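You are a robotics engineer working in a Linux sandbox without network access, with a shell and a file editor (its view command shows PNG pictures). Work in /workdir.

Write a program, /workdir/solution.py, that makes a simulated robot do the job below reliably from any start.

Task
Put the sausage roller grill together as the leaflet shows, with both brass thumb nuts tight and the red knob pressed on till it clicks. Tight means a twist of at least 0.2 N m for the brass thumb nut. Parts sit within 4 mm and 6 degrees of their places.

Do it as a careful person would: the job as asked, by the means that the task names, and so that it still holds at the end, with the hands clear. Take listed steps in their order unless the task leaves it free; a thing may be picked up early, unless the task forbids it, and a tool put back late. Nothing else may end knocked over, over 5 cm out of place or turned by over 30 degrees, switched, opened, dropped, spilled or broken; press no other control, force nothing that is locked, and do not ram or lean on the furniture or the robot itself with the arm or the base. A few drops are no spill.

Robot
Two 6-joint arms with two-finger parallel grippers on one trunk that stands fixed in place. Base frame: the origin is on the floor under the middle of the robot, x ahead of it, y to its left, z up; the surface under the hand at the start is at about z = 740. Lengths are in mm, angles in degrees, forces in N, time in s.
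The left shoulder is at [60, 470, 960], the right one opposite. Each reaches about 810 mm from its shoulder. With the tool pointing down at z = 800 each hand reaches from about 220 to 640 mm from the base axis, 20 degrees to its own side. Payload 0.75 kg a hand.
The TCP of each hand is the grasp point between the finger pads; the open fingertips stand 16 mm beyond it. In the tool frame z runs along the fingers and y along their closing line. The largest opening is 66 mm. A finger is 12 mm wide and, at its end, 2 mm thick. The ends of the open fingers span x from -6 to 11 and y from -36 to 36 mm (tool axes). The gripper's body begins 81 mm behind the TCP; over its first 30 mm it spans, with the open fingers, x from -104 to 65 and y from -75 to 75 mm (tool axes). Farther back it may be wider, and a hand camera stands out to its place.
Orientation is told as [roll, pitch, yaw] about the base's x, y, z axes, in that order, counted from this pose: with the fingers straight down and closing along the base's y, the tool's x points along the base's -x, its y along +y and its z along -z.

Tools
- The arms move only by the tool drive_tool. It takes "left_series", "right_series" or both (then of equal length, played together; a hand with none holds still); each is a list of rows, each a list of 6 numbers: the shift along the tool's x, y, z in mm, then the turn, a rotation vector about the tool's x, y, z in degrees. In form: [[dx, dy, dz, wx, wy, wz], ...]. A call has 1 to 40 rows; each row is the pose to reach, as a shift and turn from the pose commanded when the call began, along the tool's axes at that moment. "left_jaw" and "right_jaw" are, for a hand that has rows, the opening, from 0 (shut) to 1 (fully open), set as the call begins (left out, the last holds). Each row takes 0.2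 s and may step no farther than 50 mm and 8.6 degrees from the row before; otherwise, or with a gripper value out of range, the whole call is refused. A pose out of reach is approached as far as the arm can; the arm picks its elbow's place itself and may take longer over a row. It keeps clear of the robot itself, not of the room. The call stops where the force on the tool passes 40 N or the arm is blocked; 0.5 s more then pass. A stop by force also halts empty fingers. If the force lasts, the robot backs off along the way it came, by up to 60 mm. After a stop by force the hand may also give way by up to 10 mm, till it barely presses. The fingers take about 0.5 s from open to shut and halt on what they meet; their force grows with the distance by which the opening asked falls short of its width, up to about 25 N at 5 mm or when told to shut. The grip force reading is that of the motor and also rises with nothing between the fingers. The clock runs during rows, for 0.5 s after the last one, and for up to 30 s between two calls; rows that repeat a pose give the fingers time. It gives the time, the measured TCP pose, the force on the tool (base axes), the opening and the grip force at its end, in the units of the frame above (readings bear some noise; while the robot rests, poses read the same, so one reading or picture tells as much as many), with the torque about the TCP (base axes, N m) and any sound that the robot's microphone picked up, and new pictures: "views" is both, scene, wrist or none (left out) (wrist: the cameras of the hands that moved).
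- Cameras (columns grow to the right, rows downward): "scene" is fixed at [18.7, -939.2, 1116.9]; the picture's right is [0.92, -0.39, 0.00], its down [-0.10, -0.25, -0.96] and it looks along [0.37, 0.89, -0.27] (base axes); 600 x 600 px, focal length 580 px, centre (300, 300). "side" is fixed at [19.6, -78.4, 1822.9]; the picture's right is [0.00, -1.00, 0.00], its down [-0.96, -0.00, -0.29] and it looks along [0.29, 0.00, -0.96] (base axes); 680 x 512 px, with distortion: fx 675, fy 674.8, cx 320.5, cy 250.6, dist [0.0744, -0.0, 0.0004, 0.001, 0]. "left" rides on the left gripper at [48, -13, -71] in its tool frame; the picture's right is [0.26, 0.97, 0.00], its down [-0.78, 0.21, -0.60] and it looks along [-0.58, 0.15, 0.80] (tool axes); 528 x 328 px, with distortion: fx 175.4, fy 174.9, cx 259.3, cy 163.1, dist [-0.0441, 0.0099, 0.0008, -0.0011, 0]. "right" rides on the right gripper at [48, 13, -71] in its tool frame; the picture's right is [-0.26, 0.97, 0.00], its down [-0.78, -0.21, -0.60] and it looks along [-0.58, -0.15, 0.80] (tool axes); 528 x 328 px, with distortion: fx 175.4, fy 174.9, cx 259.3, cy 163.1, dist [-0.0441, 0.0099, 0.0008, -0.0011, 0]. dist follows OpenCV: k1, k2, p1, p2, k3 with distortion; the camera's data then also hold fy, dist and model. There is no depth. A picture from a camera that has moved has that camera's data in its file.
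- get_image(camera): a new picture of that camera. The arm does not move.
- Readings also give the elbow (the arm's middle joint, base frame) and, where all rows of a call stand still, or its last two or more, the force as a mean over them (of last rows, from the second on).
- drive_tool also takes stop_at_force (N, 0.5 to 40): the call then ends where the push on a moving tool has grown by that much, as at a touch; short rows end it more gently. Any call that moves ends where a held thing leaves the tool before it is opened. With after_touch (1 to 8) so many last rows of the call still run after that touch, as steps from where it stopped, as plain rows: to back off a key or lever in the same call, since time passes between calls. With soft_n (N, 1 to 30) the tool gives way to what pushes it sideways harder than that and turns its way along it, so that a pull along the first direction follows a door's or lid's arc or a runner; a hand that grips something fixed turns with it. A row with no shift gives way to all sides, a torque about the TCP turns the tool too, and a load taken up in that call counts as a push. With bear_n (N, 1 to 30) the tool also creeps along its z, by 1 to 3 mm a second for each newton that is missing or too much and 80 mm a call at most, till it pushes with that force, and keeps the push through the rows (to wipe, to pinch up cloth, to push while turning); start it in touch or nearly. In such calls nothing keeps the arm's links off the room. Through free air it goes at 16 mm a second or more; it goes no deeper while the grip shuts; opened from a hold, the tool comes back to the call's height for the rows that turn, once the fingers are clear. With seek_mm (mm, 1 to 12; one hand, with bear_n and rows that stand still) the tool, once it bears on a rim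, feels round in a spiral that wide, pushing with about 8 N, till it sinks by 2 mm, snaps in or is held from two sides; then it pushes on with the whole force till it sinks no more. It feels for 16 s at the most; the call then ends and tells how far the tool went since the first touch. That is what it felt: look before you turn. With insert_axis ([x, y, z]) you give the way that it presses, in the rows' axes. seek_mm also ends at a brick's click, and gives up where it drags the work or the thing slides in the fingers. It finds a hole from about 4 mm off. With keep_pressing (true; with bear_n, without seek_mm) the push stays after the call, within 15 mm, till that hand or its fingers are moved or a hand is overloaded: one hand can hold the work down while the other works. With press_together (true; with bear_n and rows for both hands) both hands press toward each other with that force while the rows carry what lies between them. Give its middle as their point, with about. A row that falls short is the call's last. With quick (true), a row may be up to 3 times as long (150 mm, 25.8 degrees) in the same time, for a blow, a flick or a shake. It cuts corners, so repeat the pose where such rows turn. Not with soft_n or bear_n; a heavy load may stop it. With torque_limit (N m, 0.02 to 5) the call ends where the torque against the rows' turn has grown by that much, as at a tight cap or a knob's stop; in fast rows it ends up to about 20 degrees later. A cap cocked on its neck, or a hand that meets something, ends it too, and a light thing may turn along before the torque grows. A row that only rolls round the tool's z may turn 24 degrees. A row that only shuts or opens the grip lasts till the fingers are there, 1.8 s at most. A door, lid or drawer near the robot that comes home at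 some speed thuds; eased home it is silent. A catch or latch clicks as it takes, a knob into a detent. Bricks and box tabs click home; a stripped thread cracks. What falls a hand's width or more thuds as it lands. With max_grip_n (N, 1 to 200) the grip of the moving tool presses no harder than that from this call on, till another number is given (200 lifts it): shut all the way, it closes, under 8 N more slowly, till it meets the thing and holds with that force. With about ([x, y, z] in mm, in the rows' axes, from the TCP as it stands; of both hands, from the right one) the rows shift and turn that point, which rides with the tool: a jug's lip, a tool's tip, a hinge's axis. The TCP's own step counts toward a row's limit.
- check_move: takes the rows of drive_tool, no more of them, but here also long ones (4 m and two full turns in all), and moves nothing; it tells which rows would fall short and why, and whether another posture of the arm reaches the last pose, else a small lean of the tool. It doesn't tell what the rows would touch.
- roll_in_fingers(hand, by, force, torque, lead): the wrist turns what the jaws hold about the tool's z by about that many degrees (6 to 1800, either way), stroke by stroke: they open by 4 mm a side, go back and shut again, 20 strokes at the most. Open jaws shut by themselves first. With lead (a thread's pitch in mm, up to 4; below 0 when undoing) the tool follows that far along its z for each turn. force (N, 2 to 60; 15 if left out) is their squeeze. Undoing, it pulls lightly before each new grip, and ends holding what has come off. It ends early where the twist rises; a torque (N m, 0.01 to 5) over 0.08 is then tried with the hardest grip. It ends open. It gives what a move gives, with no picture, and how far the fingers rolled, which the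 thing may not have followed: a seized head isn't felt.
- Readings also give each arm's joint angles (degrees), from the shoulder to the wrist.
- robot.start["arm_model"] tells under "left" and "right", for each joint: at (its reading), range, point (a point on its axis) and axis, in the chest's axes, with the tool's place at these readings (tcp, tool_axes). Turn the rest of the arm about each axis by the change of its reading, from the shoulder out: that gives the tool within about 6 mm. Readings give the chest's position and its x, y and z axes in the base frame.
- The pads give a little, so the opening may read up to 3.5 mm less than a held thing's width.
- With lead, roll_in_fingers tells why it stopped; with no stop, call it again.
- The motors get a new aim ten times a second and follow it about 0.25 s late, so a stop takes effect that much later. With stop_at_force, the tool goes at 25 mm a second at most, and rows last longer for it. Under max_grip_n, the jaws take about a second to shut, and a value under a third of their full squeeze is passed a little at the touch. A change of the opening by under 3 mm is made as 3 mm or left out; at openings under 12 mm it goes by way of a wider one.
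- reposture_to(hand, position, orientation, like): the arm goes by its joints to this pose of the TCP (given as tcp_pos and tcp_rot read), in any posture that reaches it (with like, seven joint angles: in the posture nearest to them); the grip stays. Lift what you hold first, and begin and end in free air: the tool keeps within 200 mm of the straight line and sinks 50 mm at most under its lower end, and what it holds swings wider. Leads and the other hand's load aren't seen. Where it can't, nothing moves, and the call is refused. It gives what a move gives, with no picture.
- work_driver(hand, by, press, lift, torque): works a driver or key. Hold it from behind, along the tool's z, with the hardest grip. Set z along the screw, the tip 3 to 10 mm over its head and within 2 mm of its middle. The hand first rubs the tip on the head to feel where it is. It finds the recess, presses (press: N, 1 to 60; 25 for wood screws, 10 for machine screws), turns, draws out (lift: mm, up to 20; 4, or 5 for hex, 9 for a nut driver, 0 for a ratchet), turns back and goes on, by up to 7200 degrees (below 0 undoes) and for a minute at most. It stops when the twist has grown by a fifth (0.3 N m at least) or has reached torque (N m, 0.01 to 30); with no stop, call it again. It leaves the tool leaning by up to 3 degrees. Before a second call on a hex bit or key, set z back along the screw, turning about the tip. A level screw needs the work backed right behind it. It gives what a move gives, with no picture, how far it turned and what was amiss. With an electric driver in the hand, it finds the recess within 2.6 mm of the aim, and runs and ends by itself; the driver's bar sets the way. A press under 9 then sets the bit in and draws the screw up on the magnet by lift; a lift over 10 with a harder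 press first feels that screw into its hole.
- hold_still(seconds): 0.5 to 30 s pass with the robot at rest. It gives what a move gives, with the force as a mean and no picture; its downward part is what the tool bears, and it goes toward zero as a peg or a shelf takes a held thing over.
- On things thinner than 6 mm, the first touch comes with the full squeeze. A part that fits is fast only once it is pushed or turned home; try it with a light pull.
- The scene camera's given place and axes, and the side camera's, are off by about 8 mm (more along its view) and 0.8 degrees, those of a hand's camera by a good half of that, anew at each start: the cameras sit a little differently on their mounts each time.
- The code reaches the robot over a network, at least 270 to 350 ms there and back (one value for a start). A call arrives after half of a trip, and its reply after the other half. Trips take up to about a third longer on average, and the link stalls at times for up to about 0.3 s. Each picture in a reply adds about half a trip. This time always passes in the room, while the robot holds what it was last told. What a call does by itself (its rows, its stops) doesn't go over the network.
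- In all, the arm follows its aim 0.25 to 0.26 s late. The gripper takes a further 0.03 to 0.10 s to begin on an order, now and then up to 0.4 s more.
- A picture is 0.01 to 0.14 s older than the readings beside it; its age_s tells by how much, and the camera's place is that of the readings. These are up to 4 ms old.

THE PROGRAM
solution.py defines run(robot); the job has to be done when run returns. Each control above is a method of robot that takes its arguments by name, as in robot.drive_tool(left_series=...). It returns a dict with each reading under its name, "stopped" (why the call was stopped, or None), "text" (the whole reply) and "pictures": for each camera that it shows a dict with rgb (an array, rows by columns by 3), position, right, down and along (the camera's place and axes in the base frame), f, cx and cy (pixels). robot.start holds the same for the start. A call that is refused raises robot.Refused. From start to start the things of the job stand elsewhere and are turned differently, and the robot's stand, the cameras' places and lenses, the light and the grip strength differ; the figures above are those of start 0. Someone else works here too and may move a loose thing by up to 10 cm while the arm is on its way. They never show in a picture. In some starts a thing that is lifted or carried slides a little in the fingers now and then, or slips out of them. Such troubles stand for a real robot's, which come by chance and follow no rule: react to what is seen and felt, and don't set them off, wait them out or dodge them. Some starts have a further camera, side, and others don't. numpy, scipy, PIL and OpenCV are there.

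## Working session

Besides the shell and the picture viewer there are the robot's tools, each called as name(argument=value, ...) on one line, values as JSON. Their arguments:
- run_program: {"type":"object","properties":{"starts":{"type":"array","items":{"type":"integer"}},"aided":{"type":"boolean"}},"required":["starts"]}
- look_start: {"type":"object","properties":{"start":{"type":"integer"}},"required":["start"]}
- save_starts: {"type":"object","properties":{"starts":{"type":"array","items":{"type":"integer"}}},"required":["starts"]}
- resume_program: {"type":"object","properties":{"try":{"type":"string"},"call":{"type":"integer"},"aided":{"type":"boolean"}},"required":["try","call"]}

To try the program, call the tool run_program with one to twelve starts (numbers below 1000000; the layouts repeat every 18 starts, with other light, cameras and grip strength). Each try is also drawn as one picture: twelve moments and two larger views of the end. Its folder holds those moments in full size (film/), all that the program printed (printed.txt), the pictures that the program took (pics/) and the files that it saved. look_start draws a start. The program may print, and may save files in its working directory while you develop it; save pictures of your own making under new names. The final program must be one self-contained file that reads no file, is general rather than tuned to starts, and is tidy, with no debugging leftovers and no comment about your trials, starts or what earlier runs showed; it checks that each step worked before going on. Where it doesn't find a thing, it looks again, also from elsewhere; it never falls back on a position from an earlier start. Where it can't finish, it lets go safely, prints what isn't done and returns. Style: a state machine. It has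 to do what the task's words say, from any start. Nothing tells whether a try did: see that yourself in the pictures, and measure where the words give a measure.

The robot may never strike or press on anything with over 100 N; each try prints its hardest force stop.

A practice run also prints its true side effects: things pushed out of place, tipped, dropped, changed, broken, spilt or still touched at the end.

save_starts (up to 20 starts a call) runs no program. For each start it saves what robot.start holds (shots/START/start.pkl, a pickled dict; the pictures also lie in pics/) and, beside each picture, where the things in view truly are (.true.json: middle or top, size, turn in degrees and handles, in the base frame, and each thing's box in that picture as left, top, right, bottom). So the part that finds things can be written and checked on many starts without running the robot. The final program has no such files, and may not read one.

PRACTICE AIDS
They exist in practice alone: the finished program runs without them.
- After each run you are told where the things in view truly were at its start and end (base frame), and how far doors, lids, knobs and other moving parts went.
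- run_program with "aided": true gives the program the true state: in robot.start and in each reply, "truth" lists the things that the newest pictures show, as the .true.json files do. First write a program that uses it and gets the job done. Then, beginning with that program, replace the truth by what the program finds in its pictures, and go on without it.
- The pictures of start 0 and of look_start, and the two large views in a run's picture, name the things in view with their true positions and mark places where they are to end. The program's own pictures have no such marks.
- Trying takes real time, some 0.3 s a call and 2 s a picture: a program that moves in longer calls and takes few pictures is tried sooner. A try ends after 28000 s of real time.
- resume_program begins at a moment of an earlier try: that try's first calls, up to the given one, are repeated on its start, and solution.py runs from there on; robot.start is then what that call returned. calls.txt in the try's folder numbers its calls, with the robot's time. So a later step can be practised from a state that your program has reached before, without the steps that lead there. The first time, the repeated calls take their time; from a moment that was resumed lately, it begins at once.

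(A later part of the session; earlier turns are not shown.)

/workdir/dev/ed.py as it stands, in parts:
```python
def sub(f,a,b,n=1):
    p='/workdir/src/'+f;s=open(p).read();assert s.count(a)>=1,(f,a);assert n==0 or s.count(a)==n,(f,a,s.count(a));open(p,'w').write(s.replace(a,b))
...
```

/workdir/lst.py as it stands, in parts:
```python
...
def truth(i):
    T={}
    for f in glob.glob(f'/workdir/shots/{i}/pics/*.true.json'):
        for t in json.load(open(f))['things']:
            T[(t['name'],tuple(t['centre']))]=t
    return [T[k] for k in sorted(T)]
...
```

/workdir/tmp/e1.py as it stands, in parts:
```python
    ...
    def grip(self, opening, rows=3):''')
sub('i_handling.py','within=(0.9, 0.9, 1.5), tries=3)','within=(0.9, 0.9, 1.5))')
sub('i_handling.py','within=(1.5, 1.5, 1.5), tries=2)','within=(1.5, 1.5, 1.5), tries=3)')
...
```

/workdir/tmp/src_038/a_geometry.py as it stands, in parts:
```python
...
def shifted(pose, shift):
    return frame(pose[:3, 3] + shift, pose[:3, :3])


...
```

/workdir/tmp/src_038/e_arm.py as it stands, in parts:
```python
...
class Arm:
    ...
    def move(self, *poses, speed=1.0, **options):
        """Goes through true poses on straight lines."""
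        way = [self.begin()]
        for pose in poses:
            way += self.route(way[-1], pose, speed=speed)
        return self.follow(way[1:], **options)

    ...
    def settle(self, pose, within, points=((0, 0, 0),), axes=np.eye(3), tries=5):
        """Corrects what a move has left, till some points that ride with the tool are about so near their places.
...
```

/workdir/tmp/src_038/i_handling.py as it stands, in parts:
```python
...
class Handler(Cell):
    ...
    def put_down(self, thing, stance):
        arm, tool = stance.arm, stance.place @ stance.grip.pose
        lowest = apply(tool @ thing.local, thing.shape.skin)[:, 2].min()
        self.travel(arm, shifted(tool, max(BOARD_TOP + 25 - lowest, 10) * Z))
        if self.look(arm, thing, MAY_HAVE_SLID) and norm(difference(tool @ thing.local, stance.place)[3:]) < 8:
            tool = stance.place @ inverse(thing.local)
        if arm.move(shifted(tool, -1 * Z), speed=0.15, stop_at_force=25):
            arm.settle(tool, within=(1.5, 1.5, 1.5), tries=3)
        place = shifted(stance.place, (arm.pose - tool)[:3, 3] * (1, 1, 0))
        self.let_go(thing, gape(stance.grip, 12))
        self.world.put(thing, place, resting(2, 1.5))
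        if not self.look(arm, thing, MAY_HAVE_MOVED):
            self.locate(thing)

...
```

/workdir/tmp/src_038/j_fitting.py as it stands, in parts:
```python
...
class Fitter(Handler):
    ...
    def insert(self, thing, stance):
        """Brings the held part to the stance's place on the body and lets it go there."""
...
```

```bash
cd /workdir/runs; grep -n -B16 -A14 "TROUBLE in fasten" 038_start140/log.txt | cut -c1-190; echo ------; grep -n -B22 -A6 "TROUBLE in fetch" 038_start143/log.txt | cut -c1-190
```

```text
704-      track knob 0 0.69/38 5.3 [-0.5  0.2 -5.  -0.1 -0.6 -0. ]
705-      track knob 1 0.75/37 12.2 [-1.1 -0.7 -6.9  1.  -0.7 -0. ]
706-  released True [[-0.5, 0.2, -5.0]]
707-checkpoint theknobin call 627
708-== fasten the knob 1378.0 call 627
709-poke right 23.99999999999999 [-2.85 -0.   40.74]
710-      settle [-1.  -0.3 -0.8 -0.4  0.1  0.3] [-9.5 -7.3  1.6] 
711-      settle [ 1.   0.4 -0.6 -0.1  0.1  0.3] [-6.4 -5.   1.2] 
712-    push [ -0.  -0. -16.] [-0.   2.2  1.5  3.4  1.8 -0. ] q [-0.7 -0.  -0.1  2.5  0.4 -0.2] [ 5.   2.2 18.8]
713-    let off [-0.2  0.  -0.2  0.3  0.1 -0.4] [ 7.9  6.2 -3.3]
714-  pressed [-1.  -1.7 -1.5  1.6  1.7 -1.2] []
715-    push [ -0.  -0. -22.] [-0.   3.   2.   4.6  2.4 -0. ] q [-0.8 -0.1  0.1  3.1  0.5  0.2] [11.3  6.7 24.2]
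716-    let off [ 0.3 -0.2  0.  -0.3  0.3  0.4] [-0.9 -1.7 -2.8]
717-  pressed [-1.7 -2.3 -1.8  2.2  2.4 -1.7] []
718-HEARD ['snap']
719-stopped: stopped in row 12 (right hand): the force on the tool passed its limit at 40 N (the readings are from after the stop); the commanded pose is now the measured one
720:TROUBLE in fasten: stopped in row 12 (right hand): the force on the tool passed its limit at 40 N (the readings are from after the stop); the commanded pose is now the measured one
721-checkpoint trouble636 call 636
722-== recover the knob 1399.0 call 636
723-      track body 0 0.73/58 105.6 [ 0.9 -1.1 -0.1  0.   0.1  0.2]
724-      track body 1 0.71/58 106.2 [ 1.1 -1.2 -0.1  0.   0.   0.1]
725-      track knob 0 0.72/36 10.9 [-0.2 -0.  -0.3  0.  -0.1 -0. ]
726-      track knob 1 0.75/34 11.6 [ 0.1 -1.5 -3.6  2.1 -0.1  0. ]
727-== fasten the knob 1409.9 call 643
728-poke right 17.999999999999986 [-1.14 -0.   40.95]
729-      settle [-2.3 -1.4 -1.6 -0.3 -0.   0.3] [-10.7  -7.7   1.2] 
730-      settle [ 0.5  0.1 -1.1  0.2 -0.3 -0.4] [-12.3  -8.9   0.6] 
731-    push [ -0.  -0. -16.] [-0.   2.2  1.5 -0.8  1.6 -0. ] q [ 0.1  0.1 -0.1 -0.6  0.5 -0.6] [ 1.4  1.5 16.1]
732-    let off [-0.   0.  -0.8 -0.1  0.6 -0.6] [-1.4 -2.7 -2.8]
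733-  pressed [-1.2 -1.2 -1.  -1.  -0.   0.9] ['snap']
734-      track knob 0 0.81/30 12.2 [ 0.  -0.1 -0.8  0.2 -0.1  0. ]
------
281-      track bar 0 0.70/175 49.6 [ 0.2  0.8  0.  -0.  -0.  -0.2]
282-      track bar 1 0.73/173 56.4 [ 1.4  0.6  5.7  0.7 -3.1 -0.6]
283-  released True [[0.2, 0.4, 0.1], [0.2, 1.1, 0.0]]
284-checkpoint bar1in call 220
285-== fasten bar 1 450.2 call 220
286-== check bar 1 450.2 call 220
287-  checked [0.2 0.8 0. ]
288-== choose bar 2 450.2 call 220
289-checkpoint bar2 call 220
290-== fetch bar 2 450.2 call 220
291-plan [('r', 0, [3.0, 0.0, 18.0]), ('r', 0, [3.0, 0.0, 18.0])]
292-      track bar 0 0.76/159 57.4 [-0.1  0.1  0.  -0.   0.  -0.1]
293-      track bar 1 0.76/160 58.0 [-0.1  0.1  0.  -0.   0.  -0.1]
294-      track bar 0 0.75/181 63.3 [ 0.  -0.1  0.1 -0.   0.   0. ]
295-      settle [-0.4  0.6  0.1 -0.   0.1  0. ] [0.4 0.8 3.1] 
296-  gripped bar 14.8 [-0.4  0.6  0.1 -0.   0.1  0. ]
297-      track bar 0 0.81/161 64.3 [-0.3 -0.1 -1.4  0.3  0.3 -0.3]
298-      track bar 1 0.81/162 66.5 [-1.  -0.1 -1.9  0.6  0.8 -0.2]
299-      track bar 0 0.79/168 65.1 [-0.1  0.1 -0.6  0.5  0.3  0.1]
300-      track bar 1 0.78/170 64.1 [-0.5  0.1 -0.6  0.6  0.5  0.2]
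301-      settle [-0.2  1.   2.3  0.  -0.2  0.7] [-1.9 -2.  18.4] blocked
302-stopped: stopped in row 1 (right hand): the force on the tool passed its limit at 40 N (the readings are from after the stop); the commanded pose is now the measured one
303:TROUBLE in fetch: stopped in row 1 (right hand): the force on the tool passed its limit at 40 N (the readings are from after the stop); the commanded pose is now the measured one
304-checkpoint trouble232 call 232
305-== recover bar 2 479.9 call 232
306-      track body 0 0.61/154 87.0 [ 0.3  0.3  0.  -0.   0.  -0. ]
307-      track body 1 0.61/153 86.6 [ 0.3  0.3  0.  -0.   0.  -0. ]
308-      track bar 0 0.81/113 45.4 [-1.3  0.3 -0.1 -0.  -0.1 -0.1]
309-      track bar 1 0.81/113 46.3 [-1.5  0.2 -0.  -0.  -0.1 -0.1]
```

```bash
cd /workdir/runs; for r in 82 136 143; do echo "--- $r"; grep -n -B9 "TROUBLE in fasten: the fingers" 038_start$r/log.txt | cut -c1-170; grep strokes 038_start$r/log.txt; done; cat ../dev/calls.py ../dev/rp.py ../dev/pics.py
```

```text
--- 82
666-  at [ 0.7 -0.9  0.4 -0.   0.1 -0.2]
667-  stroke h 0.3 0.63 w 25.4 to -168 [ 1.2 -0.8  1.1] [-7.1 -9.   2.7] [ 0.21 -0.2   0.15] False False
668-      track nut 0 0.56/40 6.1 [ 0.   0.   0.1  0.  -0.   0. ]
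669-      settle [-5.7  6.9 -1.9 -0.7  0.5  0.6] [-11.6  -3.5   3.2] 
670-      settle [-3.7  5.  -0.7 -0.2 -0.3  1.2] [14.5  7.6 -2.7] 
671-      settle [ 5.  -6.6  0.2  0.1  0.3 -1.1] [14.3  7.4 -2.4] 
672-      settle [ 3.3 -4.6  0.3  0.1 -0.1 -0.5] [-1.3  0.   4.8] 
673-      settle [ 2.3 -3.6  0.1  0.3  0.3 -0.6] [4.9 0.6 5.1] 
674-  at [ 2.2 -3.3  0.1  0.1  0.2 -0.5]
675:TROUBLE in fasten: the fingers did not get to the nut
--
696-  at [0.2 0.4 0.4 0.1 0.2 0.1]
697-  stroke h 0.0 0.63 w 25.4 to -168 [ 0.6 -0.8  0.9] [-4.2 -6.4  1.1] [0.17 0.03 0.27] False False
698-      track nut 0 0.58/38 6.8 [-0.1  0.  -0.2 -0.  -0.  -0. ]
699-      settle [-6.   7.4 -2.  -0.2  0.4 -0.1] [-10.3  -1.8   3.3] 
700-      settle [-0.8  0.6  0.8 -0.4  0.2 -0.4] [-2.8  0.2 -3. ] 
701-      settle [ 3.4 -4.   0.7 -0.3 -0.2 -0.8] [-6.  -3.4  4.2] 
702-      settle [ 3.  -3.4 -0.   0.1  0.4 -1.1] [3.7 1.5 4.1] 
703-      settle [ 2.1 -2.8  0.4 -0.1  0.2 -0.9] [ 7.1  2.4 -1.1] 
704-  at [-2.6  3.2  0.6 -0.2  0.2 -0.1]
705:TROUBLE in fasten: the fingers did not get to the nut
strokes right 54.99999999999999 -102.0 -168.0
strokes right 54.99999999999999 -102.0 -168.0
strokes right 54.99999999999999 -102.0 -168.0
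strokes right 19.999999999999993 -93.0 -201.0
--- 136
880-      settle [-0.1  0.6  0.4 -0.2  0.3  0.4] [-5.6 -1.7  0.5] 
881-  at [-0.1  0.6  0.4 -0.2  0.3  0.4]
882-stopped: stopped in row 3 (right hand): the torque grew by the amount asked; the commanded pose is now the measured one
883-  stroke h 0.5 0.71 w 25.2 to -110 [-0.8 -1.3  0.3] [-9.5 -3.2 -3.8] [ 0.01 -0.23 -0.17] True False
884-    forced -132 [-1.8 -1.5 -1.2 -0.3  0.8  0. ] [ 0.4 -1.9  8.4] [0.13 0.39 0.16] 25.7
885-      track nut 0 0.69/64 18.2 [ 0.  -0.   0.5 -0.1 -0.   0. ]
886-      settle [-4.5 16.1 -6.2  0.5  0.4  0.4] [-7.7  2.4 -0.1] 
887-      settle [-5.7 15.3 -5.4  0.5  0.5  0.8] [23.8 15.4 -4.6] blocked
888-  at [-5.7 15.3 -5.4  0.5  0.5  0.8]
889:TROUBLE in fasten: the fingers did not get to the nut
strokes right 50.0 -108.0 -162.0
strokes right 19.999999999999993 -93.0 -201.0
strokes right 19.999999999999993 -93.0 -201.0
--- 143
419-  at [ 0.3  0.6 -0.5 -0.  -0.3  0.1]
420-  stroke h 1.1 0.72 w 25.2 to -216 [ 0.2  0.1 -1.1] [ 1.7 -2.8  6.7] [0.14 0.08 0.05] False False
421-      track nut 0 0.69/50 14.6 [ 0.  0. -0. -0.  0. -0.]
422-      settle [-0.5 -1.2  4.4 -0.4 -0.2 -0.4] [ 1.  -1.8 -2. ] 
423-      settle [-0.6  0.  -2.8  0.3  0.3 -0.2] [-3.6  4.3  0.5] 
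424-      settle [-0.5  0.8 -3.   0.5  0.4 -0.1] [ 2.  -2.8 -4.6] 
425-      settle [ 2.1 -1.   2.2 -0.3 -0.1 -0. ] [-0.2 -0.8 -4.1] 
426-      settle [ 1.8 -0.5  2.6 -0.2 -0.1 -0.1] [ 5.9 -8.8 -1.1] 
427-  at [ 0.1  1.8 -3.3  0.2  0.1 -0.5]
428:TROUBLE in fasten: the fingers did not get to the nut
strokes left 0.0 114.0 -216.0
strokes left 0.0 114.0 -216.0
strokes left 0.0 126.0 -204.0
# usage: calls.py run from to  -> readings per call
from env import *
L=load(glob.glob(f'/workdir/runs/{sys.argv[1]}*/log.pkl')[0])
class R: start=L[0][2]
arms={h:Arm(R,h,[]) for h in('left','right')}
f=lambda v,n=1:' '.join(f'{x:.{n}f}' for x in v)
for i in range(int(sys.argv[2]),int(sys.argv[3])+1):
    n,k,r=L[i]
    if n=='get_image': print(i,'pic',k['camera']);continue
    h='left' if 'left_series' in k else 'right';A=arms[h];A.take(r);rows=k[h+'_series']
    print(i,h[0],len(rows),'row',f(rows[-1]),'| p',f(A.reading[:3,3]),'| q',f(A.joints),'| F',f(A.force),'| w',A.opening,{a:b for a,b in k.items() if 'series' not in a and 'jaw' not in a} or '',(r['stopped'] or '')[:70])
# usage: rp.py run checkpoint state cols scale call...   replays with the present code, drawing the model on some pictures
from env import *
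import env
def replay(run,tag,state,upto,hook=None,patch=None):
    R=Replay(run,upto);A=resume(R,run,tag);R.i=R.n
    class N:
        def __get__(s,o,t): return o.i
        def __set__(s,o,v): pass
    Replay.n=N()
    env.save=lambda *a:None
    ol=Cell.look
    def look(s,arm,*a,**k):
        r=ol(s,arm,*a,**k)
        if hook: hook(s,arm,R.i)
        return r
    Cell.look=look;A.take_stock=getattr(A,state)
    if patch: patch(A)
    try: A.run()
    except Done as e: print('end',e)
    Cell.look=ol;del Replay.n
    return A
def overlay(C,arm,s):
    W=C.world;E,_=W.edges(arm,W.known());E.search(arm.picture,4);E.weight=E.weigh(np.zeros(len(E.points)),1.)[0]
    return draw(arm.picture,E,s)
if __name__=='__main__':
    run,tag,state,cols,s,*calls=sys.argv[1:];calls=sorted(map(int,calls));ims=[];s=float(s);last=calls[-1]+12
    env.log=lambda *a:None
    def hook(C,arm,i):
        if calls and i>=calls[0]:
            calls.pop(0);im=overlay(C,arm,s);cv2.putText(im,str(i),(4,im.shape[0]-6),0,.6,(0,255,255),2);ims.append(im)
    replay(run,tag,state,last,hook);sheet(ims,'/workdir/tmp/a.png',int(cols))
# usage: pics.py run cols scale call...
from env import *
L=load(glob.glob(f'/workdir/runs/{sys.argv[1]}*/log.pkl')[0]);ims=[];s=float(sys.argv[3])
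for i in map(int,sys.argv[4:]):
    while L[i][0]!='get_image': i+=1
    im=np.asarray(list(L[i][2]['pictures'].values())[0]['rgb'])[...,2::-1].astype(np.uint8);im=cv2.resize(im,None,fx=s,fy=s,interpolation=cv2.INTER_CUBIC)
    cv2.putText(im,str(i),(4,im.shape[0]-6),0,.6,(0,255,255),2);ims.append(im)
sheet(ims,'/workdir/tmp/a.png',int(sys.argv[2]))
```

```bash
cd /workdir/dev; export OMP_NUM_THREADS=1; python calls.py 038_start143 225 235 | cut -c1-230; echo; python calls.py 038_start140 630 637 | cut -c1-230; echo; grep -n -B30 -A40 "lies too badly" ../runs/038_start142/log.txt | grep -v "track.* 1 " | cut -c1-170
```

```text
225 r 3 row 0.9 0.0 12.9 0.1 0.1 0.7 | p 486.1 -339.5 769.7 | q 18.9 47.4 -6.1 -5.4 50.3 18.1 | F 0.4 0.8 3.1 | w 28.9  
226 r 4 row 0.0 0.0 0.0 0.0 0.0 0.0 | p 485.8 -340.5 768.7 | q 18.8 47.5 -6.0 -5.6 50.2 18.7 | F 0.4 -0.8 4.3 | w 14.8  
227 r 3 row -7.0 -1.8 -43.9 -0.4 -1.8 0.1 | p 485.5 -341.1 797.4 | q 18.9 44.0 -6.2 -5.6 53.9 18.4 | F -0.1 0.4 -5.4 | w 14.8  
228 pic right
229 r 24 row 172.8 207.8 -0.4 -0.2 -0.9 -90.3 | p 307.7 -145.5 794.4 | q 54.6 39.1 3.6 -5.3 48.9 -35.9 | F 0.7 1.7 1.7 | w 14.8  
230 pic right
231 r 7 row -2.0 3.4 30.9 -1.1 -0.7 -0.8 | p 305.9 -144.8 766.7 | q 54.4 42.7 4.1 -4.3 44.8 -37.7 | F -1.9 -2.0 18.4 | w 14.8 {'stop_at_force': 25} 
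232 r 3 row 0.0 0.0 0.0 0.0 0.0 0.0 | p 301.8 -144.4 766.9 | q 54.7 42.5 4.5 -3.7 44.9 -37.3 | F -0.3 0.4 5.3 | w 22.8  stopped in row 1 (right hand): the force on the tool passed its limit 
233 l 3 row 0.0 0.0 0.0 0.0 0.0 0.0 | p 323.8 421.7 1038.8 | q -11.4 -5.6 10.5 1.3 85.3 6.3 | F 1.6 -1.1 1.9 | w 37.0  
234 l 3 row -3.8 1.4 -43.5 0.0 0.4 -0.2 | p 326.7 420.7 1080.4 | q -11.4 -4.9 1.9 1.3 93.6 6.3 | F -5.0 0.9 -4.3 | w 37.0  
235 r 3 row 0.0 0.0 0.0 0.0 0.0 0.0 | p 301.9 -144.3 766.9 | q 54.7 42.5 4.4 -3.9 44.9 -37.3 | F -0.9 -1.4 1.2 | w 30.8  

630 r 6 row -2.6 -1.8 46.3 -0.3 0.1 -0.4 | p 572.5 -106.8 855.4 | q 39.0 60.4 -46.3 -14.1 55.7 35.3 | F -9.5 -7.3 1.6 | w 0.0  
631 r 2 row -0.9 0.4 -0.3 -0.1 -0.1 0.0 | p 574.5 -106.1 855.6 | q 38.8 60.8 -47.1 -13.8 55.9 35.0 | F -6.4 -5.0 1.2 | w 0.0  
632 r 13 row 36.8 -2.8 27.0 0.7 6.8 1.2 | p 573.4 -107.8 854.0 | q 38.1 60.8 -47.1 -11.3 56.4 34.8 | F 5.0 2.2 18.8 | w 0.0  
633 r 4 row -40.2 6.3 -48.4 -1.4 -8.4 -1.2 | p 575.2 -106.7 856.2 | q 38.7 60.8 -47.3 -13.5 56.0 34.6 | F 7.9 6.2 -3.3 | w 0.0  
634 r 13 row 59.8 -7.3 50.2 1.6 10.7 1.7 | p 572.7 -108.4 853.7 | q 37.9 60.7 -47.1 -10.3 56.6 34.8 | F 11.3 6.7 24.2 | w 0.0  
635 r 4 row -49.2 7.3 -60.6 -1.6 -10.7 -1.7 | p 573.3 -105.3 857.6 | q 39.0 60.6 -47.2 -13.8 56.4 35.0 | F -0.9 -1.7 -2.8 | w 0.0  
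636 r 13 row 72.9 -7.5 58.0 1.7 13.1 2.2 | p 571.8 -106.6 854.5 | q 37.8 60.5 -46.9 -9.4 56.2 34.9 | F 5.8 3.9 1.0 | w 0.0  stopped in row 12 (right hand): the force on the tool passed its limit
637 l 3 row 0.0 0.0 0.0 0.0 0.0 0.0 | p 328.1 424.8 1042.2 | q -10.6 -5.7 10.0 1.3 84.8 5.2 | F 1.7 0.0 1.8 | w 49.0  

429-      settle [ 3.9 -5.4  6.   0.5 -0.6 -1.1] [ 6.5 14.3  0.4] 
430-      ODD board 0.08/95
431-      ODD cradle 0.08/323
432-      track bar 0 0.21/209 None [0. 0. 0. 0. 0. 0.]
434-  steer [[9.3, -5.1, -4.4], [9.6, -5.3, -14.5]] 0.50/6
435-      settle [  8.1  -5.7 -10.9  -0.2  -3.2   0.1] [-6.9 -2.4 -1.8] 
436-      settle [-2.2 -7.5 -4.6 -0.5 -0.5  0.3] [11.4 17.1 -2.1] 
437-      settle [ 12.2 -28.3  -3.9  -0.2  -0.3  -5.6] [13.5 13.5 -2.3] 
438-      settle [-1.2 -9.5 -0.3  0.3 -0.2 -0.9] [11.8 12.8 -0.9] 
439-      ODD body 0.30/54
440-      track bar 0 0.18/142 None [0. 0. 0. 0. 0. 0.]
442-      track body 0 0.53/58 48.6 [-0.2  0.  -0.   0.  -0.   0.2]
444-  steer [[-5.8, -10.7, -33.9], [4.7, -5.1, 26.2]] 0.53/58
445-      settle [ 3.5 -7.2  6.8  1.5 19.5 -1.9] [-0.9 -1.2  0.8] 
446-      settle [ 5.   2.5  5.6  0.7  3.4 -1.9] [10.8 17.  -2.1] 
447-      settle [-1.8  3.9  1.6  0.7  0.2 -0.5] [11.6 17.6 -2. ] 
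448-      settle [-2.1  2.7  1.3  0.9 -0.2 -0.9] [ 8.5 17.6 -2.9] 
449-      track bar 0 0.37/213 -13.8 [-0.4  0.   1.8 -0.4 -5.1  0.2]
451-  steer [[6.6, 2.9, -11.8], [8.1, 3.6, 11.2]] 0.35/20
452-      track bar 0 0.14/208 None [0. 0. 0. 0. 0. 0.]
454-  lowered [[2.0, -0.9, -47.4], [14.1, 0.8, 17.4]] [11.5 19.6 -0.6]
455-      ODD body 0.10/38
456-      track bar 0 0.43/119 1.7 [-1.9  0.   0.7  0.1 -1.9  0. ]
458-  lowered [[-5.9, 1.0, -57.9], [9.4, 2.1, 14.6]] [ 4.6 10.6  9. ]
459:TROUBLE in fit: the bar lies too badly in the fingers
460-checkpoint trouble380 call 380
461-== recover bar 2 756.3 call 380
462-      ODD nut 0.30/30
463-      track bar 0 0.34/136 -14.9 [ 1.  -0.  -1.3  0.3  4.3 -0.5]
465-      settle [-1.   0.8  1.9  0.5  0.1 -0.2] [-11.3  -3.6  18.3] blocked
466-      track bar 0 0.64/172 36.7 [ 1.5  0.1 -0.2  0.   0.  -3.3]
468-      track body 0 0.60/168 65.1 [-1.1 -0.4  0.1  0.   0.   0.3]
470-      track bar 0 0.72/112 35.0 [-0.9 -0.2 -0.  -0.  -0.   0.2]
472-== fetch bar 2 790.1 call 393
473-plan [('r', 30, [9.0, 0.0, 16.0]), ('r', 30, [9.0, 0.0, 16.0])]
474-      track bar 0 0.70/198 58.4 [ 1.   1.1 -0.4  0.   0.1  0. ]
476-      ODD body 0.31/70
477-      track bar 0 0.61/239 47.3 [ 0.   0.1 -0.6  0.   0.1 -0.1]
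478-      settle [ 0.2  0.8  0.5 -0.2 -0.1 -0.3] [-4.8 -1.4  3.3] 
479-  gripped bar 14.8 [-0.8  0.1  0.5  0.1 -0.2 -0.3]
480-      track bar 0 0.71/225 62.4 [-2.2  0.2  3.   0.7  0.1  0.4]
482-== fit bar 2 805.2 call 401
483-      track bar 0 0.71/228 69.5 [-1.  -0.1 -0.9  0.3  1.1  0.4]
485-      settle [-0.4 -0.8 -0.1 -0.1 -0.  -0.2] [ -9.2 -11.   -0.1] 
486-      settle [ 0.7  0.5  0.2  0.4 -0.  -0.2] [-4.9 -5.2  0.2] 
487-      settle [ 0.   0.4 -1.9  0.   0.2  0.1] [11.  13.4 -1.7] 
488-      track bar 0 0.72/228 72.9 [-0.5 -0.1 -0.3  0.3  0.4  0.2]
490-  steer [[-0.7, -0.1, -1.0], [-0.7, -0.2, -1.9]] 0.67/79
491-      track bar 0 0.72/234 74.0 [-0.4 -0.  -0.4  0.3 -1.5  0.2]
493-  lowered [[-0.1, -0.0, -5.6], [-0.0, 1.0, -2.0]] [ -9.2 -11.1  -0.5]
494-      track bar 0 0.67/229 60.2 [-0.  -0.  -0.2  0.   0.3  0.3]
496-  lowered [[-1.7, -1.2, -20.2], [-1.6, -1.2, -14.4]] [-4.9 -5.3 -0.8]
497-      settle [-0.9  0.1 -2.4 -0.1  0.4 -0.1] [11.9 13.7 -3. ] 
498-      settle [-0.7  0.2 -0.9  0.   0.1 -0.4] [11.1 15.7 -2. ] 
499-      settle [-0.9 -0.2  0.6 -0.   0.  -0.2] [ 1.7  1.8 -4.7] 
```

```bash
cd /workdir/dev; export OMP_NUM_THREADS=1; sed -n 385,434p ../runs/038_start142/log.txt | grep -v "track.* 1 " | cut -c1-170; echo ...; sed -n 499,560p ../runs/038_start142/log.txt | grep -v "track.* 1 " | cut -c1-170;
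```

```text
  steer [[-0.9, -0.2, 1.9], [-0.8, 0.6, -3.8]] 0.69/20
      settle [-1.3  0.3 -1.9  0.3 -1.8 -0.2] [ 1.3  5.  -5.1] 
      settle [ 0.3  1.2  5.4  0.7 -0.9  0.4] [-10.9 -10.3  -0.3] 
      settle [ 7.6 -5.   4.6  0.3 -0.6 -0.8] [ -9.3 -11.    0.3] 
      settle [ 7.4 -4.6  3.4  0.4 -0.8 -1.2] [6.5 7.1 7.9] 
      track bar 0 0.71/221 66.2 [-0.4 -0.   0.2  0.2 -1.3  0.5]
  steer [[6.6, -6.8, 2.1], [6.7, -2.2, 4.3]] 0.66/24
      track bar 0 0.73/222 71.8 [-0.3 -0.   0.1  0.2 -1.1  0.3]
  lowered [[-4.8, 8.5, 5.9], [-4.7, 4.5, 8.2]] [-2.6 -4.   4. ]
      track bar 0 0.69/229 59.8 [-0.6 -0.  -0.4  0.1 -5.   0.1]
  lowered [[-1.9, 12.8, -8.3], [-1.2, 8.8, 7.4]] [-1.8 -3.7 16.7]
      settle [-5.3  6.  -1.1  0.   0.8  0.6] [10.8 15.7  5.3] 
      settle [-5.7  5.3 -1.4  0.  -0.   0.8] [ 9.1 15.8  5.9] 
      settle [-5.6  5.1 -1.5 -0.1  0.1  0.8] [-2.9  1.7  9. ] 
      settle [-5.4  5.2 -1.5 -0.3  0.2  0.5] [-6.3 -0.8  7.9] 
      track bar 0 0.43/232 -4.8 [ 1.2 -0.  -0.6  0.5  1.2 -1.1]
  steer [[-3.8, 8.6, -1.1], [-3.6, 1.1, 1.7]] 0.65/36
      settle [-3.3  3.8  0.8  0.1  0.9  2.4] [ 7.5 17.1  4.5] 
      settle [-2.8  3.2  0.2 -0.4  0.4  2. ] [-4.8  3.8  8.8] 
      settle [-2.8  3.1  0.2 -0.3  0.4  1. ] [-7.  -1.7  7.1] 
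      settle [-2.3  2.8  0.1 -0.1 -0.1  0.1] [-0.4 10.3  9.4] 
      track bar 0 0.34/220 -27.5 [ 0.3  0.  -2.4  0.2  6.  -0.7]
      track body 0 0.52/45 55.7 [-0. -0. -0. -0. -0.  0.]
  steer [[-2.8, 5.1, 13.0], [-1.8, 0.9, -6.0]] 0.52/45
      settle [-3.1  2.6  0.3 -0.7 -6.   1.3] [ 0.9 14.3 12.2] blocked
      track bar 0 0.37/209 -6.5 [ 0.9 -0.   0.2  0.1 -0.6 -0.2]
  steer [[-2.0, 6.1, 9.1], [-1.6, -0.0, -1.6]] 0.53/47
      track bar 0 0.19/166 None [0. 0. 0. 0. 0. 0.]
  lowered [[-9.8, 4.8, 14.8], [-5.5, 2.2, -24.2]] [-2.8  8.6  7.6]
      track bar 0 0.45/160 7.1 [-1.4 -0.  -0.1  0.1  0.5  0.1]
  lowered [[-11.3, 4.7, 15.2], [-6.4, 2.2, -26.2]] [-1.  13.1 11.4]
      settle [-1.9 -9.   0.4 -1.3  0.6  0. ] [-7.4  1.8  0.2] 
      settle [ 1.5 -7.3 -3.7 -0.4  0.2 -0.6] [-7.6 -0.4 -1.1] 
      settle [ 1.9 -6.4 -2.4 -0.   0.5 -1.2] [-11.   -5.1  -1.6] 
      settle [ 3.9 -5.4  6.   0.5 -0.6 -1.1] [ 6.5 14.3  0.4] 
      ODD board 0.08/95
      ODD cradle 0.08/323
      track bar 0 0.21/209 None [0. 0. 0. 0. 0. 0.]
  steer [[9.3, -5.1, -4.4], [9.6, -5.3, -14.5]] 0.50/6
...
      settle [-0.9 -0.2  0.6 -0.   0.  -0.2] [ 1.7  1.8 -4.7] 
      track bar 0 0.71/234 71.6 [-0.1 -0.   0.1  0.2 -0.2 -0. ]
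  steer [[-0.8, -0.2, 0.3], [-0.8, -0.2, 1.0]] 0.63/58
      track bar 0 0.72/212 45.5 [-0.6  0.   0.7  0.6  4.5 -1.4]
  lowered [[-2.4, 9.9, 5.4], [-1.3, 1.3, -12.9]] [-5.7 -5.3  0. ]
      track bar 0 0.65/192 42.8 [ 0.5 -0.   0.2  0.5 -1.  -0.8]
  lowered [[-3.0, 9.7, -7.2], [-2.2, -0.1, -21.1]] [-0.1  2.3  0.8]
  down [[-3.6, 8.3, 3.3], [-3.5, 3.0, 1.4]] [-10.2  -9.4  -2.4]
  down [[-4.1, 6.0, -0.1], [-4.1, 3.9, 0.2]] [-10.1  -8.5  -1. ]
      track bar 0 0.23/170 None [0. 0. 0. 0. 0. 0.]
  released True [[-1.6, 11.1, 1.5], [-1.3, -0.4, -0.8]]
      track bar 0 0.60/75 14.6 [ 0.2 -0.3 -0.2  0.5  0.2  0. ]
  confirmed [[-1.4, 10.9, 1.0], [-1.0, -0.7, -0.8]]
TROUBLE in fit: bar 2 is not in its place
checkpoint trouble428 call 428
== recover bar 2 876.2 call 428
      track body 0 0.67/106 70.3 [ 0.4 -0.1  0.  -0.   0.  -0.1]
      track bar 0 0.62/85 18.4 [ 0.  -0.2  0.1  0.6  0.1  0.1]
== fetch bar 2 887.4 call 436
plan [('r', 31, [-24.0, 0.0, 19.0]), ('r', 30, [-24.0, 0.0, 19.0])]
      track bar 0 0.72/122 38.2 [ 0.9  0.3 -0.3 -1.1  0.6  0.2]
      track bar 0 0.77/119 42.2 [-0.  -0.2 -0.2 -1.4 -0.1 -0.1]
      settle [-0.3  0.4  0.2 -0.  -0.   0. ] [ -8.4 -10.   -0.2] 
  gripped bar 17.0 [-0.3  0.4  0.2 -0.  -0.   0. ]
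      track bar 0 0.67/86 22.4 [-0.1 -0.  -0.2  0.5  0.2  0.1]
== fit bar 2 903.5 call 444
      track bar 0 0.74/87 29.5 [-0.1 -0.  -0.1  0.2 -0.1 -0.2]
      track body 0 0.39/59 59.3 [-0.  -0.1  0.  -0.   0.   0. ]
      settle [ 0.5 -0.6  1.   0.1 -0.3 -0.1] [1.2 2.  2.2] 
      settle [-0.6 -1.3 -3.5 -0.2  0.1 -0.2] [-7.  -8.6 -0.9] 
      settle [ 0.1 -0.3 -1.3 -0.2 -0.2  0.1] [ 0.2 -0.8 -4.4] 
      track bar 0 0.73/87 28.8 [-0.  -0.   0.   0.2  0.  -0.2]
      track body 0 0.38/72 58.0 [ 0. -0. -0.  0. -0.  0.]
  steer [[0.4, -0.5, -1.3], [0.4, 0.1, -0.9]] 0.38/72
      track bar 0 0.67/88 23.3 [ 0.  -0.   0.1  0.1  0.1 -0.2]
  lowered [[-0.2, -0.9, -8.3], [-0.2, -0.3, -9.6]] [-6.5 -8.6 -0.6]
      settle [-0.   0.9 -1.  -0.1  0.  -0.1] [ 8.5 11.9 -2.5] 
      settle [ 0.4  0.7  1.3  0.2 -0.4 -0.2] [ 9.7 13.6 -2.8] 
      settle [ 0.4  0.1  1.   0.2 -0.2 -0.3] [ 9.5 12.8 -1.7] 
      track bar 0 0.71/86 26.9 [-0.2  0.  -0.   0.1 -0.  -0.1]
      track body 0 0.34/74 44.3 [-0.  0.  0.  0.  0. -0.]
  steer [[0.4, 0.5, 0.5], [0.4, -0.1, 1.5]] 0.34/74
      track bar 0 0.71/86 26.5 [ 0.   0.   0.3 -0.1  0.2 -0.1]
  lowered [[0.8, -0.3, -7.4], [0.8, -0.4, -7.5]] [1.2 0.7 0.9]
  down [[-0.2, -0.2, 0.7], [-0.2, 0.1, 0.7]] [-3.3 -6.4  1.5]
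```

```bash
cd /workdir/dev; export OMP_NUM_THREADS=1; sed -n 366,385p ../runs/038_start142/log.txt | grep -v "track.* 1 " | cut -c1-170;  python calls.py 038_start142 312 335 | cut -c1-200; python calls.py 038_start142 402 426 | cut -c1-200
```

```text
      settle [-0.1  0.2 -2.6 -0.1  0.   0.2] [11.9 14.8 -1.5] 
      track bar 0 0.71/219 67.6 [-0.1 -0.  -0.2  0.4  0.3  0.3]
  steer [[-0.7, 0.1, -2.0], [-0.7, -0.1, -2.8]] 0.60/44
      track bar 0 0.73/217 71.0 [ 0.1 -0.  -0.2  0.3  0.3  0.2]
  lowered [[-1.0, 2.7, -4.0], [-1.0, 1.4, -4.8]] [-6.5 -6.9  0.7]
      settle [-0.9 -0.2 -2.2 -0.2  0.   0.1] [-7.3 -8.8 -0.3] 
      settle [-1.1 -0.1 -0.  -0.1 -0.1 -0.2] [ 5.9  9.3 -2.6] 
      settle [-0.9  1.1  0.8  0.  -0.2 -0.1] [-1.1 -0.4  2.7] 
      settle [-0.9  1.   0.4 -0.1 -0.1 -0.2] [-9.4 -9.1  0.2] 
      track bar 0 0.73/217 71.0 [ 0.2 -0.  -0.1  0.3  0.   0.2]
  steer [[-0.9, 0.8, 0.6], [-0.9, 1.2, 0.2]] 0.62/68
      settle [-0.8  1.1  0.3  0.1 -0.1 -0.1] [-11.5 -13.5   1. ] 
      settle [-0.6  1.3  0.3  0.1 -0.1 -0. ] [-2.8  0.8  3.8] 
      settle [-1.1 -0.4 -5.1 -0.1  0.1 -0. ] [2.9 7.3 1.5] 
      settle [-1.2 -0.3 -3.2 -0.1  0.2 -0.2] [-1.3  1.1 -6.9] 
      track bar 0 0.72/214 68.2 [ 0.5 -0.  -0.4  0.2  1.9 -0. ]
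312 r 36 row 373.1 82.8 -9.3 -46.2 11.3 154.3 | p 559.3 -188.7 982.1 | q 33.4 50.5 -54.3 -11.7 83.3 -73.7 | F -9.1 -6.0 -2.8 | w 14.8  
313 r 16 row -172.0 15.2 28.6 12.6 11.5 -69.6 | p 504.7 -32.2 925.5 | q 52.3 57.7 -52.5 -27.2 67.6 -119.9 | F 2.8 3.3 2.4 | w 14.8  
314 pic right
315 r 3 row -6.6 3.3 20.9 -0.5 -0.2 -0.2 | p 509.2 -34.4 907.7 | q 51.9 59.0 -51.6 -27.7 65.8 -119.2 | F 0.6 1.6 2.0 | w 14.8  
316 r 2 row -3.5 -2.0 1.1 0.1 -0.1 -0.9 | p 509.3 -34.3 903.7 | q 51.9 59.4 -51.5 -27.6 65.5 -119.3 | F 2.0 1.7 2.8 | w 14.8  
317 r 2 row 9.6 -1.0 -15.8 1.1 1.0 0.6 | p 508.7 -34.9 902.7 | q 51.9 59.2 -51.0 -27.7 65.3 -119.5 | F 1.8 2.5 -3.1 | w 14.8  
318 r 2 row 0.2 -0.6 -1.1 0.1 0.1 -0.0 | p 508.1 -33.8 901.6 | q 52.0 59.4 -51.0 -27.7 65.2 -119.3 | F 11.9 14.8 -1.5 | w 14.8  
319 pic right
320 r 24 row -11.1 2.2 22.0 -1.4 -1.1 -0.1 | p 508.0 -31.9 896.1 | q 52.0 60.1 -51.6 -27.3 65.1 -119.7 | F -6.5 -6.9 0.7 | w 14.8  
321 pic right
322 r 1 row 0.0 1.7 1.9 -0.7 -0.3 -0.3 | p 508.1 -33.9 892.3 | q 52.0 60.6 -51.8 -27.5 65.7 -119.7 | F -7.3 -8.8 -0.3 | w 14.8  
323 r 2 row 11.6 -0.8 -16.3 1.2 1.1 0.8 | p 507.9 -33.8 894.5 | q 52.0 60.5 -52.1 -27.6 66.1 -119.4 | F 5.9 9.3 -2.6 | w 14.8  
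324 r 2 row -9.6 0.9 15.3 -1.1 -0.9 -0.6 | p 508.1 -32.6 895.4 | q 52.1 60.6 -52.4 -27.5 66.1 -119.6 | F -1.1 -0.4 2.7 | w 14.8  
325 r 2 row 0.2 0.8 1.1 -0.1 -0.0 0.0 | p 508.1 -32.7 894.9 | q 52.1 60.8 -52.7 -27.5 66.4 -119.5 | F -9.4 -9.1 0.2 | w 14.8  
326 r 2 row 0.5 0.6 0.7 -0.1 -0.0 0.1 | p 508.2 -32.4 894.5 | q 52.1 61.0 -53.0 -27.6 66.5 -119.7 | F -11.5 -13.5 1.0 | w 14.8  
327 pic right
328 r 2 row 0.6 0.7 0.4 -0.0 -0.0 0.1 | p 508.4 -32.2 894.5 | q 52.1 61.1 -53.1 -27.5 66.5 -119.8 | F -2.8 0.8 3.8 | w 14.8  
329 r 2 row -2.1 2.2 2.6 -0.4 -0.3 -0.1 | p 507.9 -33.9 889.0 | q 52.0 61.0 -52.0 -27.6 65.8 -119.5 | F 2.9 7.3 1.5 | w 14.8  
330 r 2 row 15.0 -1.9 -20.1 1.7 1.5 1.1 | p 507.9 -33.8 890.9 | q 52.0 61.1 -52.5 -27.5 66.4 -119.6 | F -1.3 1.1 -6.9 | w 14.8  
331 r 2 row 2.1 -0.2 -1.8 0.2 0.2 0.2 | p 507.8 -33.2 892.5 | q 52.0 60.9 -52.5 -27.4 66.3 -119.3 | F 1.3 5.0 -5.1 | w 14.8  
332 pic right
333 r 2 row -9.0 1.3 14.4 -1.3 -2.5 -0.9 | p 509.6 -32.4 899.8 | q 51.6 61.2 -54.7 -25.8 67.9 -121.5 | F -10.9 -10.3 -0.3 | w 14.8  
334 r 2 row -2.3 0.9 3.8 -0.6 -0.7 -0.0 | p 517.1 -38.7 899.1 | q 50.7 62.2 -56.5 -25.7 69.2 -121.8 | F -9.3 -11.0 0.3 | w 14.8  
335 r 2 row -10.5 -5.1 1.2 0.1 -0.6 -1.1 | p 516.9 -38.3 897.9 | q 50.9 62.2 -56.4 -26.0 69.0 -121.1 | F 6.5 7.1 7.9 | w 14.8  
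402 r 36 row 250.8 155.7 -60.9 -35.8 13.0 149.1 | p 518.6 -127.7 986.3 | q 39.8 45.2 -45.3 -9.2 74.3 -69.8 | F -9.9 -8.8 -4.2 | w 14.8  
403 r 18 row -83.7 -22.3 57.8 5.1 14.1 -69.4 | p 529.9 -37.8 935.9 | q 50.0 60.5 -59.4 -26.1 69.4 -125.0 | F 0.0 0.6 1.3 | w 14.8  
404 pic right
405 r 3 row -7.9 -1.0 20.2 -0.3 -0.9 -0.7 | p 531.5 -37.3 912.0 | q 49.9 62.7 -59.3 -26.0 68.5 -124.8 | F -9.2 -11.0 -0.1 | w 14.8  
406 r 2 row 0.4 -0.5 0.1 0.1 0.1 0.0 | p 532.6 -36.0 912.3 | q 49.8 63.0 -60.0 -25.7 68.4 -124.9 | F -4.9 -5.2 0.2 | w 14.8  
407 r 2 row 7.7 0.9 -13.8 0.7 0.7 0.5 | p 531.9 -36.1 910.2 | q 49.8 63.1 -59.8 -25.7 68.5 -125.2 | F 11.0 13.4 -1.7 | w 14.8  
408 pic right
409 r 24 row -12.9 0.5 22.6 -1.4 -1.1 -0.3 | p 533.3 -35.4 904.1 | q 49.8 63.8 -60.0 -25.9 68.0 -124.5 | F -9.2 -11.1 -0.5 | w 14.8  
410 pic right
411 r 24 row -6.9 1.0 8.5 -0.5 -0.6 -1.1 | p 532.1 -37.0 890.2 | q 49.7 64.7 -59.4 -25.5 67.6 -125.3 | F -4.9 -5.3 -0.8 | w 14.8  
412 pic right
413 r 2 row 15.6 -3.6 -26.2 1.3 3.0 1.0 | p 532.0 -35.6 899.1 | q 50.1 64.0 -59.3 -26.9 67.7 -124.6 | F 11.9 13.7 -3.0 | w 14.8  
414 r 2 row 5.3 1.0 -2.2 0.3 0.4 0.1 | p 532.1 -35.5 900.6 | q 50.2 63.9 -59.2 -27.2 67.6 -124.1 | F 11.1 15.7 -2.0 | w 14.8  
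415 r 2 row -1.4 1.2 1.5 -0.1 -0.2 -0.5 | p 531.9 -35.9 902.2 | q 50.2 63.5 -58.8 -27.2 67.5 -124.3 | F 1.7 1.8 -4.7 | w 14.8  
416 pic right
417 r 24 row -17.5 0.9 25.8 -1.2 -1.0 -0.3 | p 531.1 -30.7 895.9 | q 50.5 63.7 -57.7 -27.6 65.4 -124.1 | F -5.7 -5.3 0.0 | w 14.8  
418 pic right
419 r 24 row -4.1 5.1 9.3 -0.9 -0.5 0.7 | p 530.1 -31.8 885.2 | q 50.5 64.2 -56.9 -27.8 64.7 -123.1 | F -0.1 2.3 0.8 | w 14.8  
420 pic right
421 r 8 row 5.4 4.3 1.7 -1.2 -4.3 2.5 | p 531.6 -31.4 887.6 | q 49.8 68.3 -66.5 -23.8 72.3 -126.2 | F -10.2 -9.4 -2.4 | w 15.2  
422 r 8 row 2.6 5.7 4.9 -0.6 -0.4 1.9 | p 531.4 -32.3 885.2 | q 49.6 68.9 -67.4 -23.2 73.0 -125.6 | F -10.1 -8.5 -1.0 | w 15.2  
423 r 3 row 0.0 0.0 0.0 0.0 0.0 0.0 | p 538.2 -41.8 883.9 | q 48.6 69.1 -67.7 -23.2 73.6 -124.3 | F -9.6 -7.0 -1.2 | w 37.7  
424 r 4 row 8.8 -2.8 -61.9 1.2 0.8 0.5 | p 526.5 -47.3 925.0 | q 49.3 64.6 -66.6 -23.6 77.8 -123.7 | F 2.7 2.8 -3.2 | w 37.4  
425 pic right
426 r 36 row 22.8 31.0 -80.2 1.7 -11.3 84.4 | p 506.1 -73.3 1008.8 | q 45.6 50.4 -57.8 -12.1 79.0 -46.4 | F 10.3 10.3 2.8 | w 65.9  
```

```bash
cd /workdir; export OMP_NUM_THREADS=1 OPENBLAS_NUM_THREADS=1
python - <<'E'
import sys;sys.path.insert(0,'dev')
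from ed import *
sub('i_handling.py','''            arm.settle(tool, within=(1.5, 1.5, 1.5), tries=3)
        place =''','''            arm.settle(tool, within=(1.5, 1.5, 1.5), tries=3)
        if arm.force[2] > 12:
            arm.move(shifted(arm.pose, 0.7 * Z), speed=0.15)
        place =''')
E
python - <<'E'
import sys;sys.path[:0]=['/workdir','/workdir/dev']
from lst import truth
import numpy as np
for s in range(18):
    tr=truth(s);g=lambda k:[x for x in tr if k in x['name']][0]
    b,bo=g('body'),g('board')
    print(s,bo['centre'][:2],bo['yaw'],'body rel',np.round(np.subtract(b['centre'][:2],bo['centre'][:2])),b['yaw'],'pan',np.round(np.subtract(g('pan')['centre'][:2],bo['centre'][:2])),g('pan')['yaw'],'cradle',np.round(np.subtract(g('cradle')['centre'][:2],bo['centre'][:2])),g('cradle')['yaw'])
E
```

```text
0 [410.0, -60.0] -90.0 body rel [ 2. -7.] 167.0 pan [  38. -235.] -90.0 cradle [  0. 275.] -90.0
1 [510.0, -60.0] -90.0 body rel [10. -1.] -90.0 pan [  38. -235.] -90.0 cradle [  0. 275.] -90.0
2 [460.0, -110.0] -90.0 body rel [10. -1.] -90.0 pan [  38. -235.] -90.0 cradle [  0. 275.] -90.0
3 [456.0, -62.0] -91.0 body rel [10. -1.] -91.0 pan [  34. -236.] -91.0 cradle [  4. 275.] -91.0
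4 [451.0, -111.0] -90.0 body rel [10.  0.] -90.0 pan [  38. -235.] -90.0 cradle [  1. 275.] -90.0
5 [410.0, -60.0] -90.0 body rel [10. -1.] -90.0 pan [  38. -235.] -90.0 cradle [  0. 275.] -90.0
6 [460.0, -60.0] -90.0 body rel [  8. -12.] -90.0 pan [  38. -235.] -90.0 cradle [  0. 275.] -90.0
7 [510.0, -60.0] -90.0 body rel [10. -1.] -90.0 pan [  38. -235.] -90.0 cradle [  0. 275.] -90.0
8 [458.0, -99.0] -90.0 body rel [10.  0.] -90.0 pan [  39. -234.] -90.0 cradle [ -1. 275.] -90.0
9 [510.0, -10.0] -90.0 body rel [10. -1.] -90.0 pan [  38. -235.] -90.0 cradle [  0. 275.] -90.0
10 [509.0, -111.0] -90.0 body rel [24. 16.] 80.0 pan [  40. -235.] -90.0 cradle [ -2. 275.] -90.0
11 [460.0, -60.0] -90.0 body rel [-22.   6.] 26.0 pan [  38. -235.] -90.0 cradle [  0. 275.] -90.0
12 [403.0, -61.0] -89.0 body rel [10.  0.] -89.0 pan [  42. -234.] -89.0 cradle [ -4. 275.] -89.0
13 [442.0, -91.0] -91.0 body rel [10. -1.] -91.0 pan [  34. -236.] -91.0 cradle [  6. 274.] -91.0
14 [460.0, -110.0] -90.0 body rel [18. 32.] 11.0 pan [  38. -235.] -90.0 cradle [  0. 275.] -90.0
15 [460.0, -110.0] -90.0 body rel [10. -1.] -90.0 pan [  38. -235.] -90.0 cradle [  0. 275.] -90.0
16 [510.0, -160.0] -90.0 body rel [24. -1.] -93.0 pan [  38. -235.] -90.0 cradle [  0. 275.] -90.0
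17 [447.0, 63.0] -91.0 body rel [10. -1.] -91.0 pan [  36. -236.] -91.0 cradle [  4. 275.] -91.0
```

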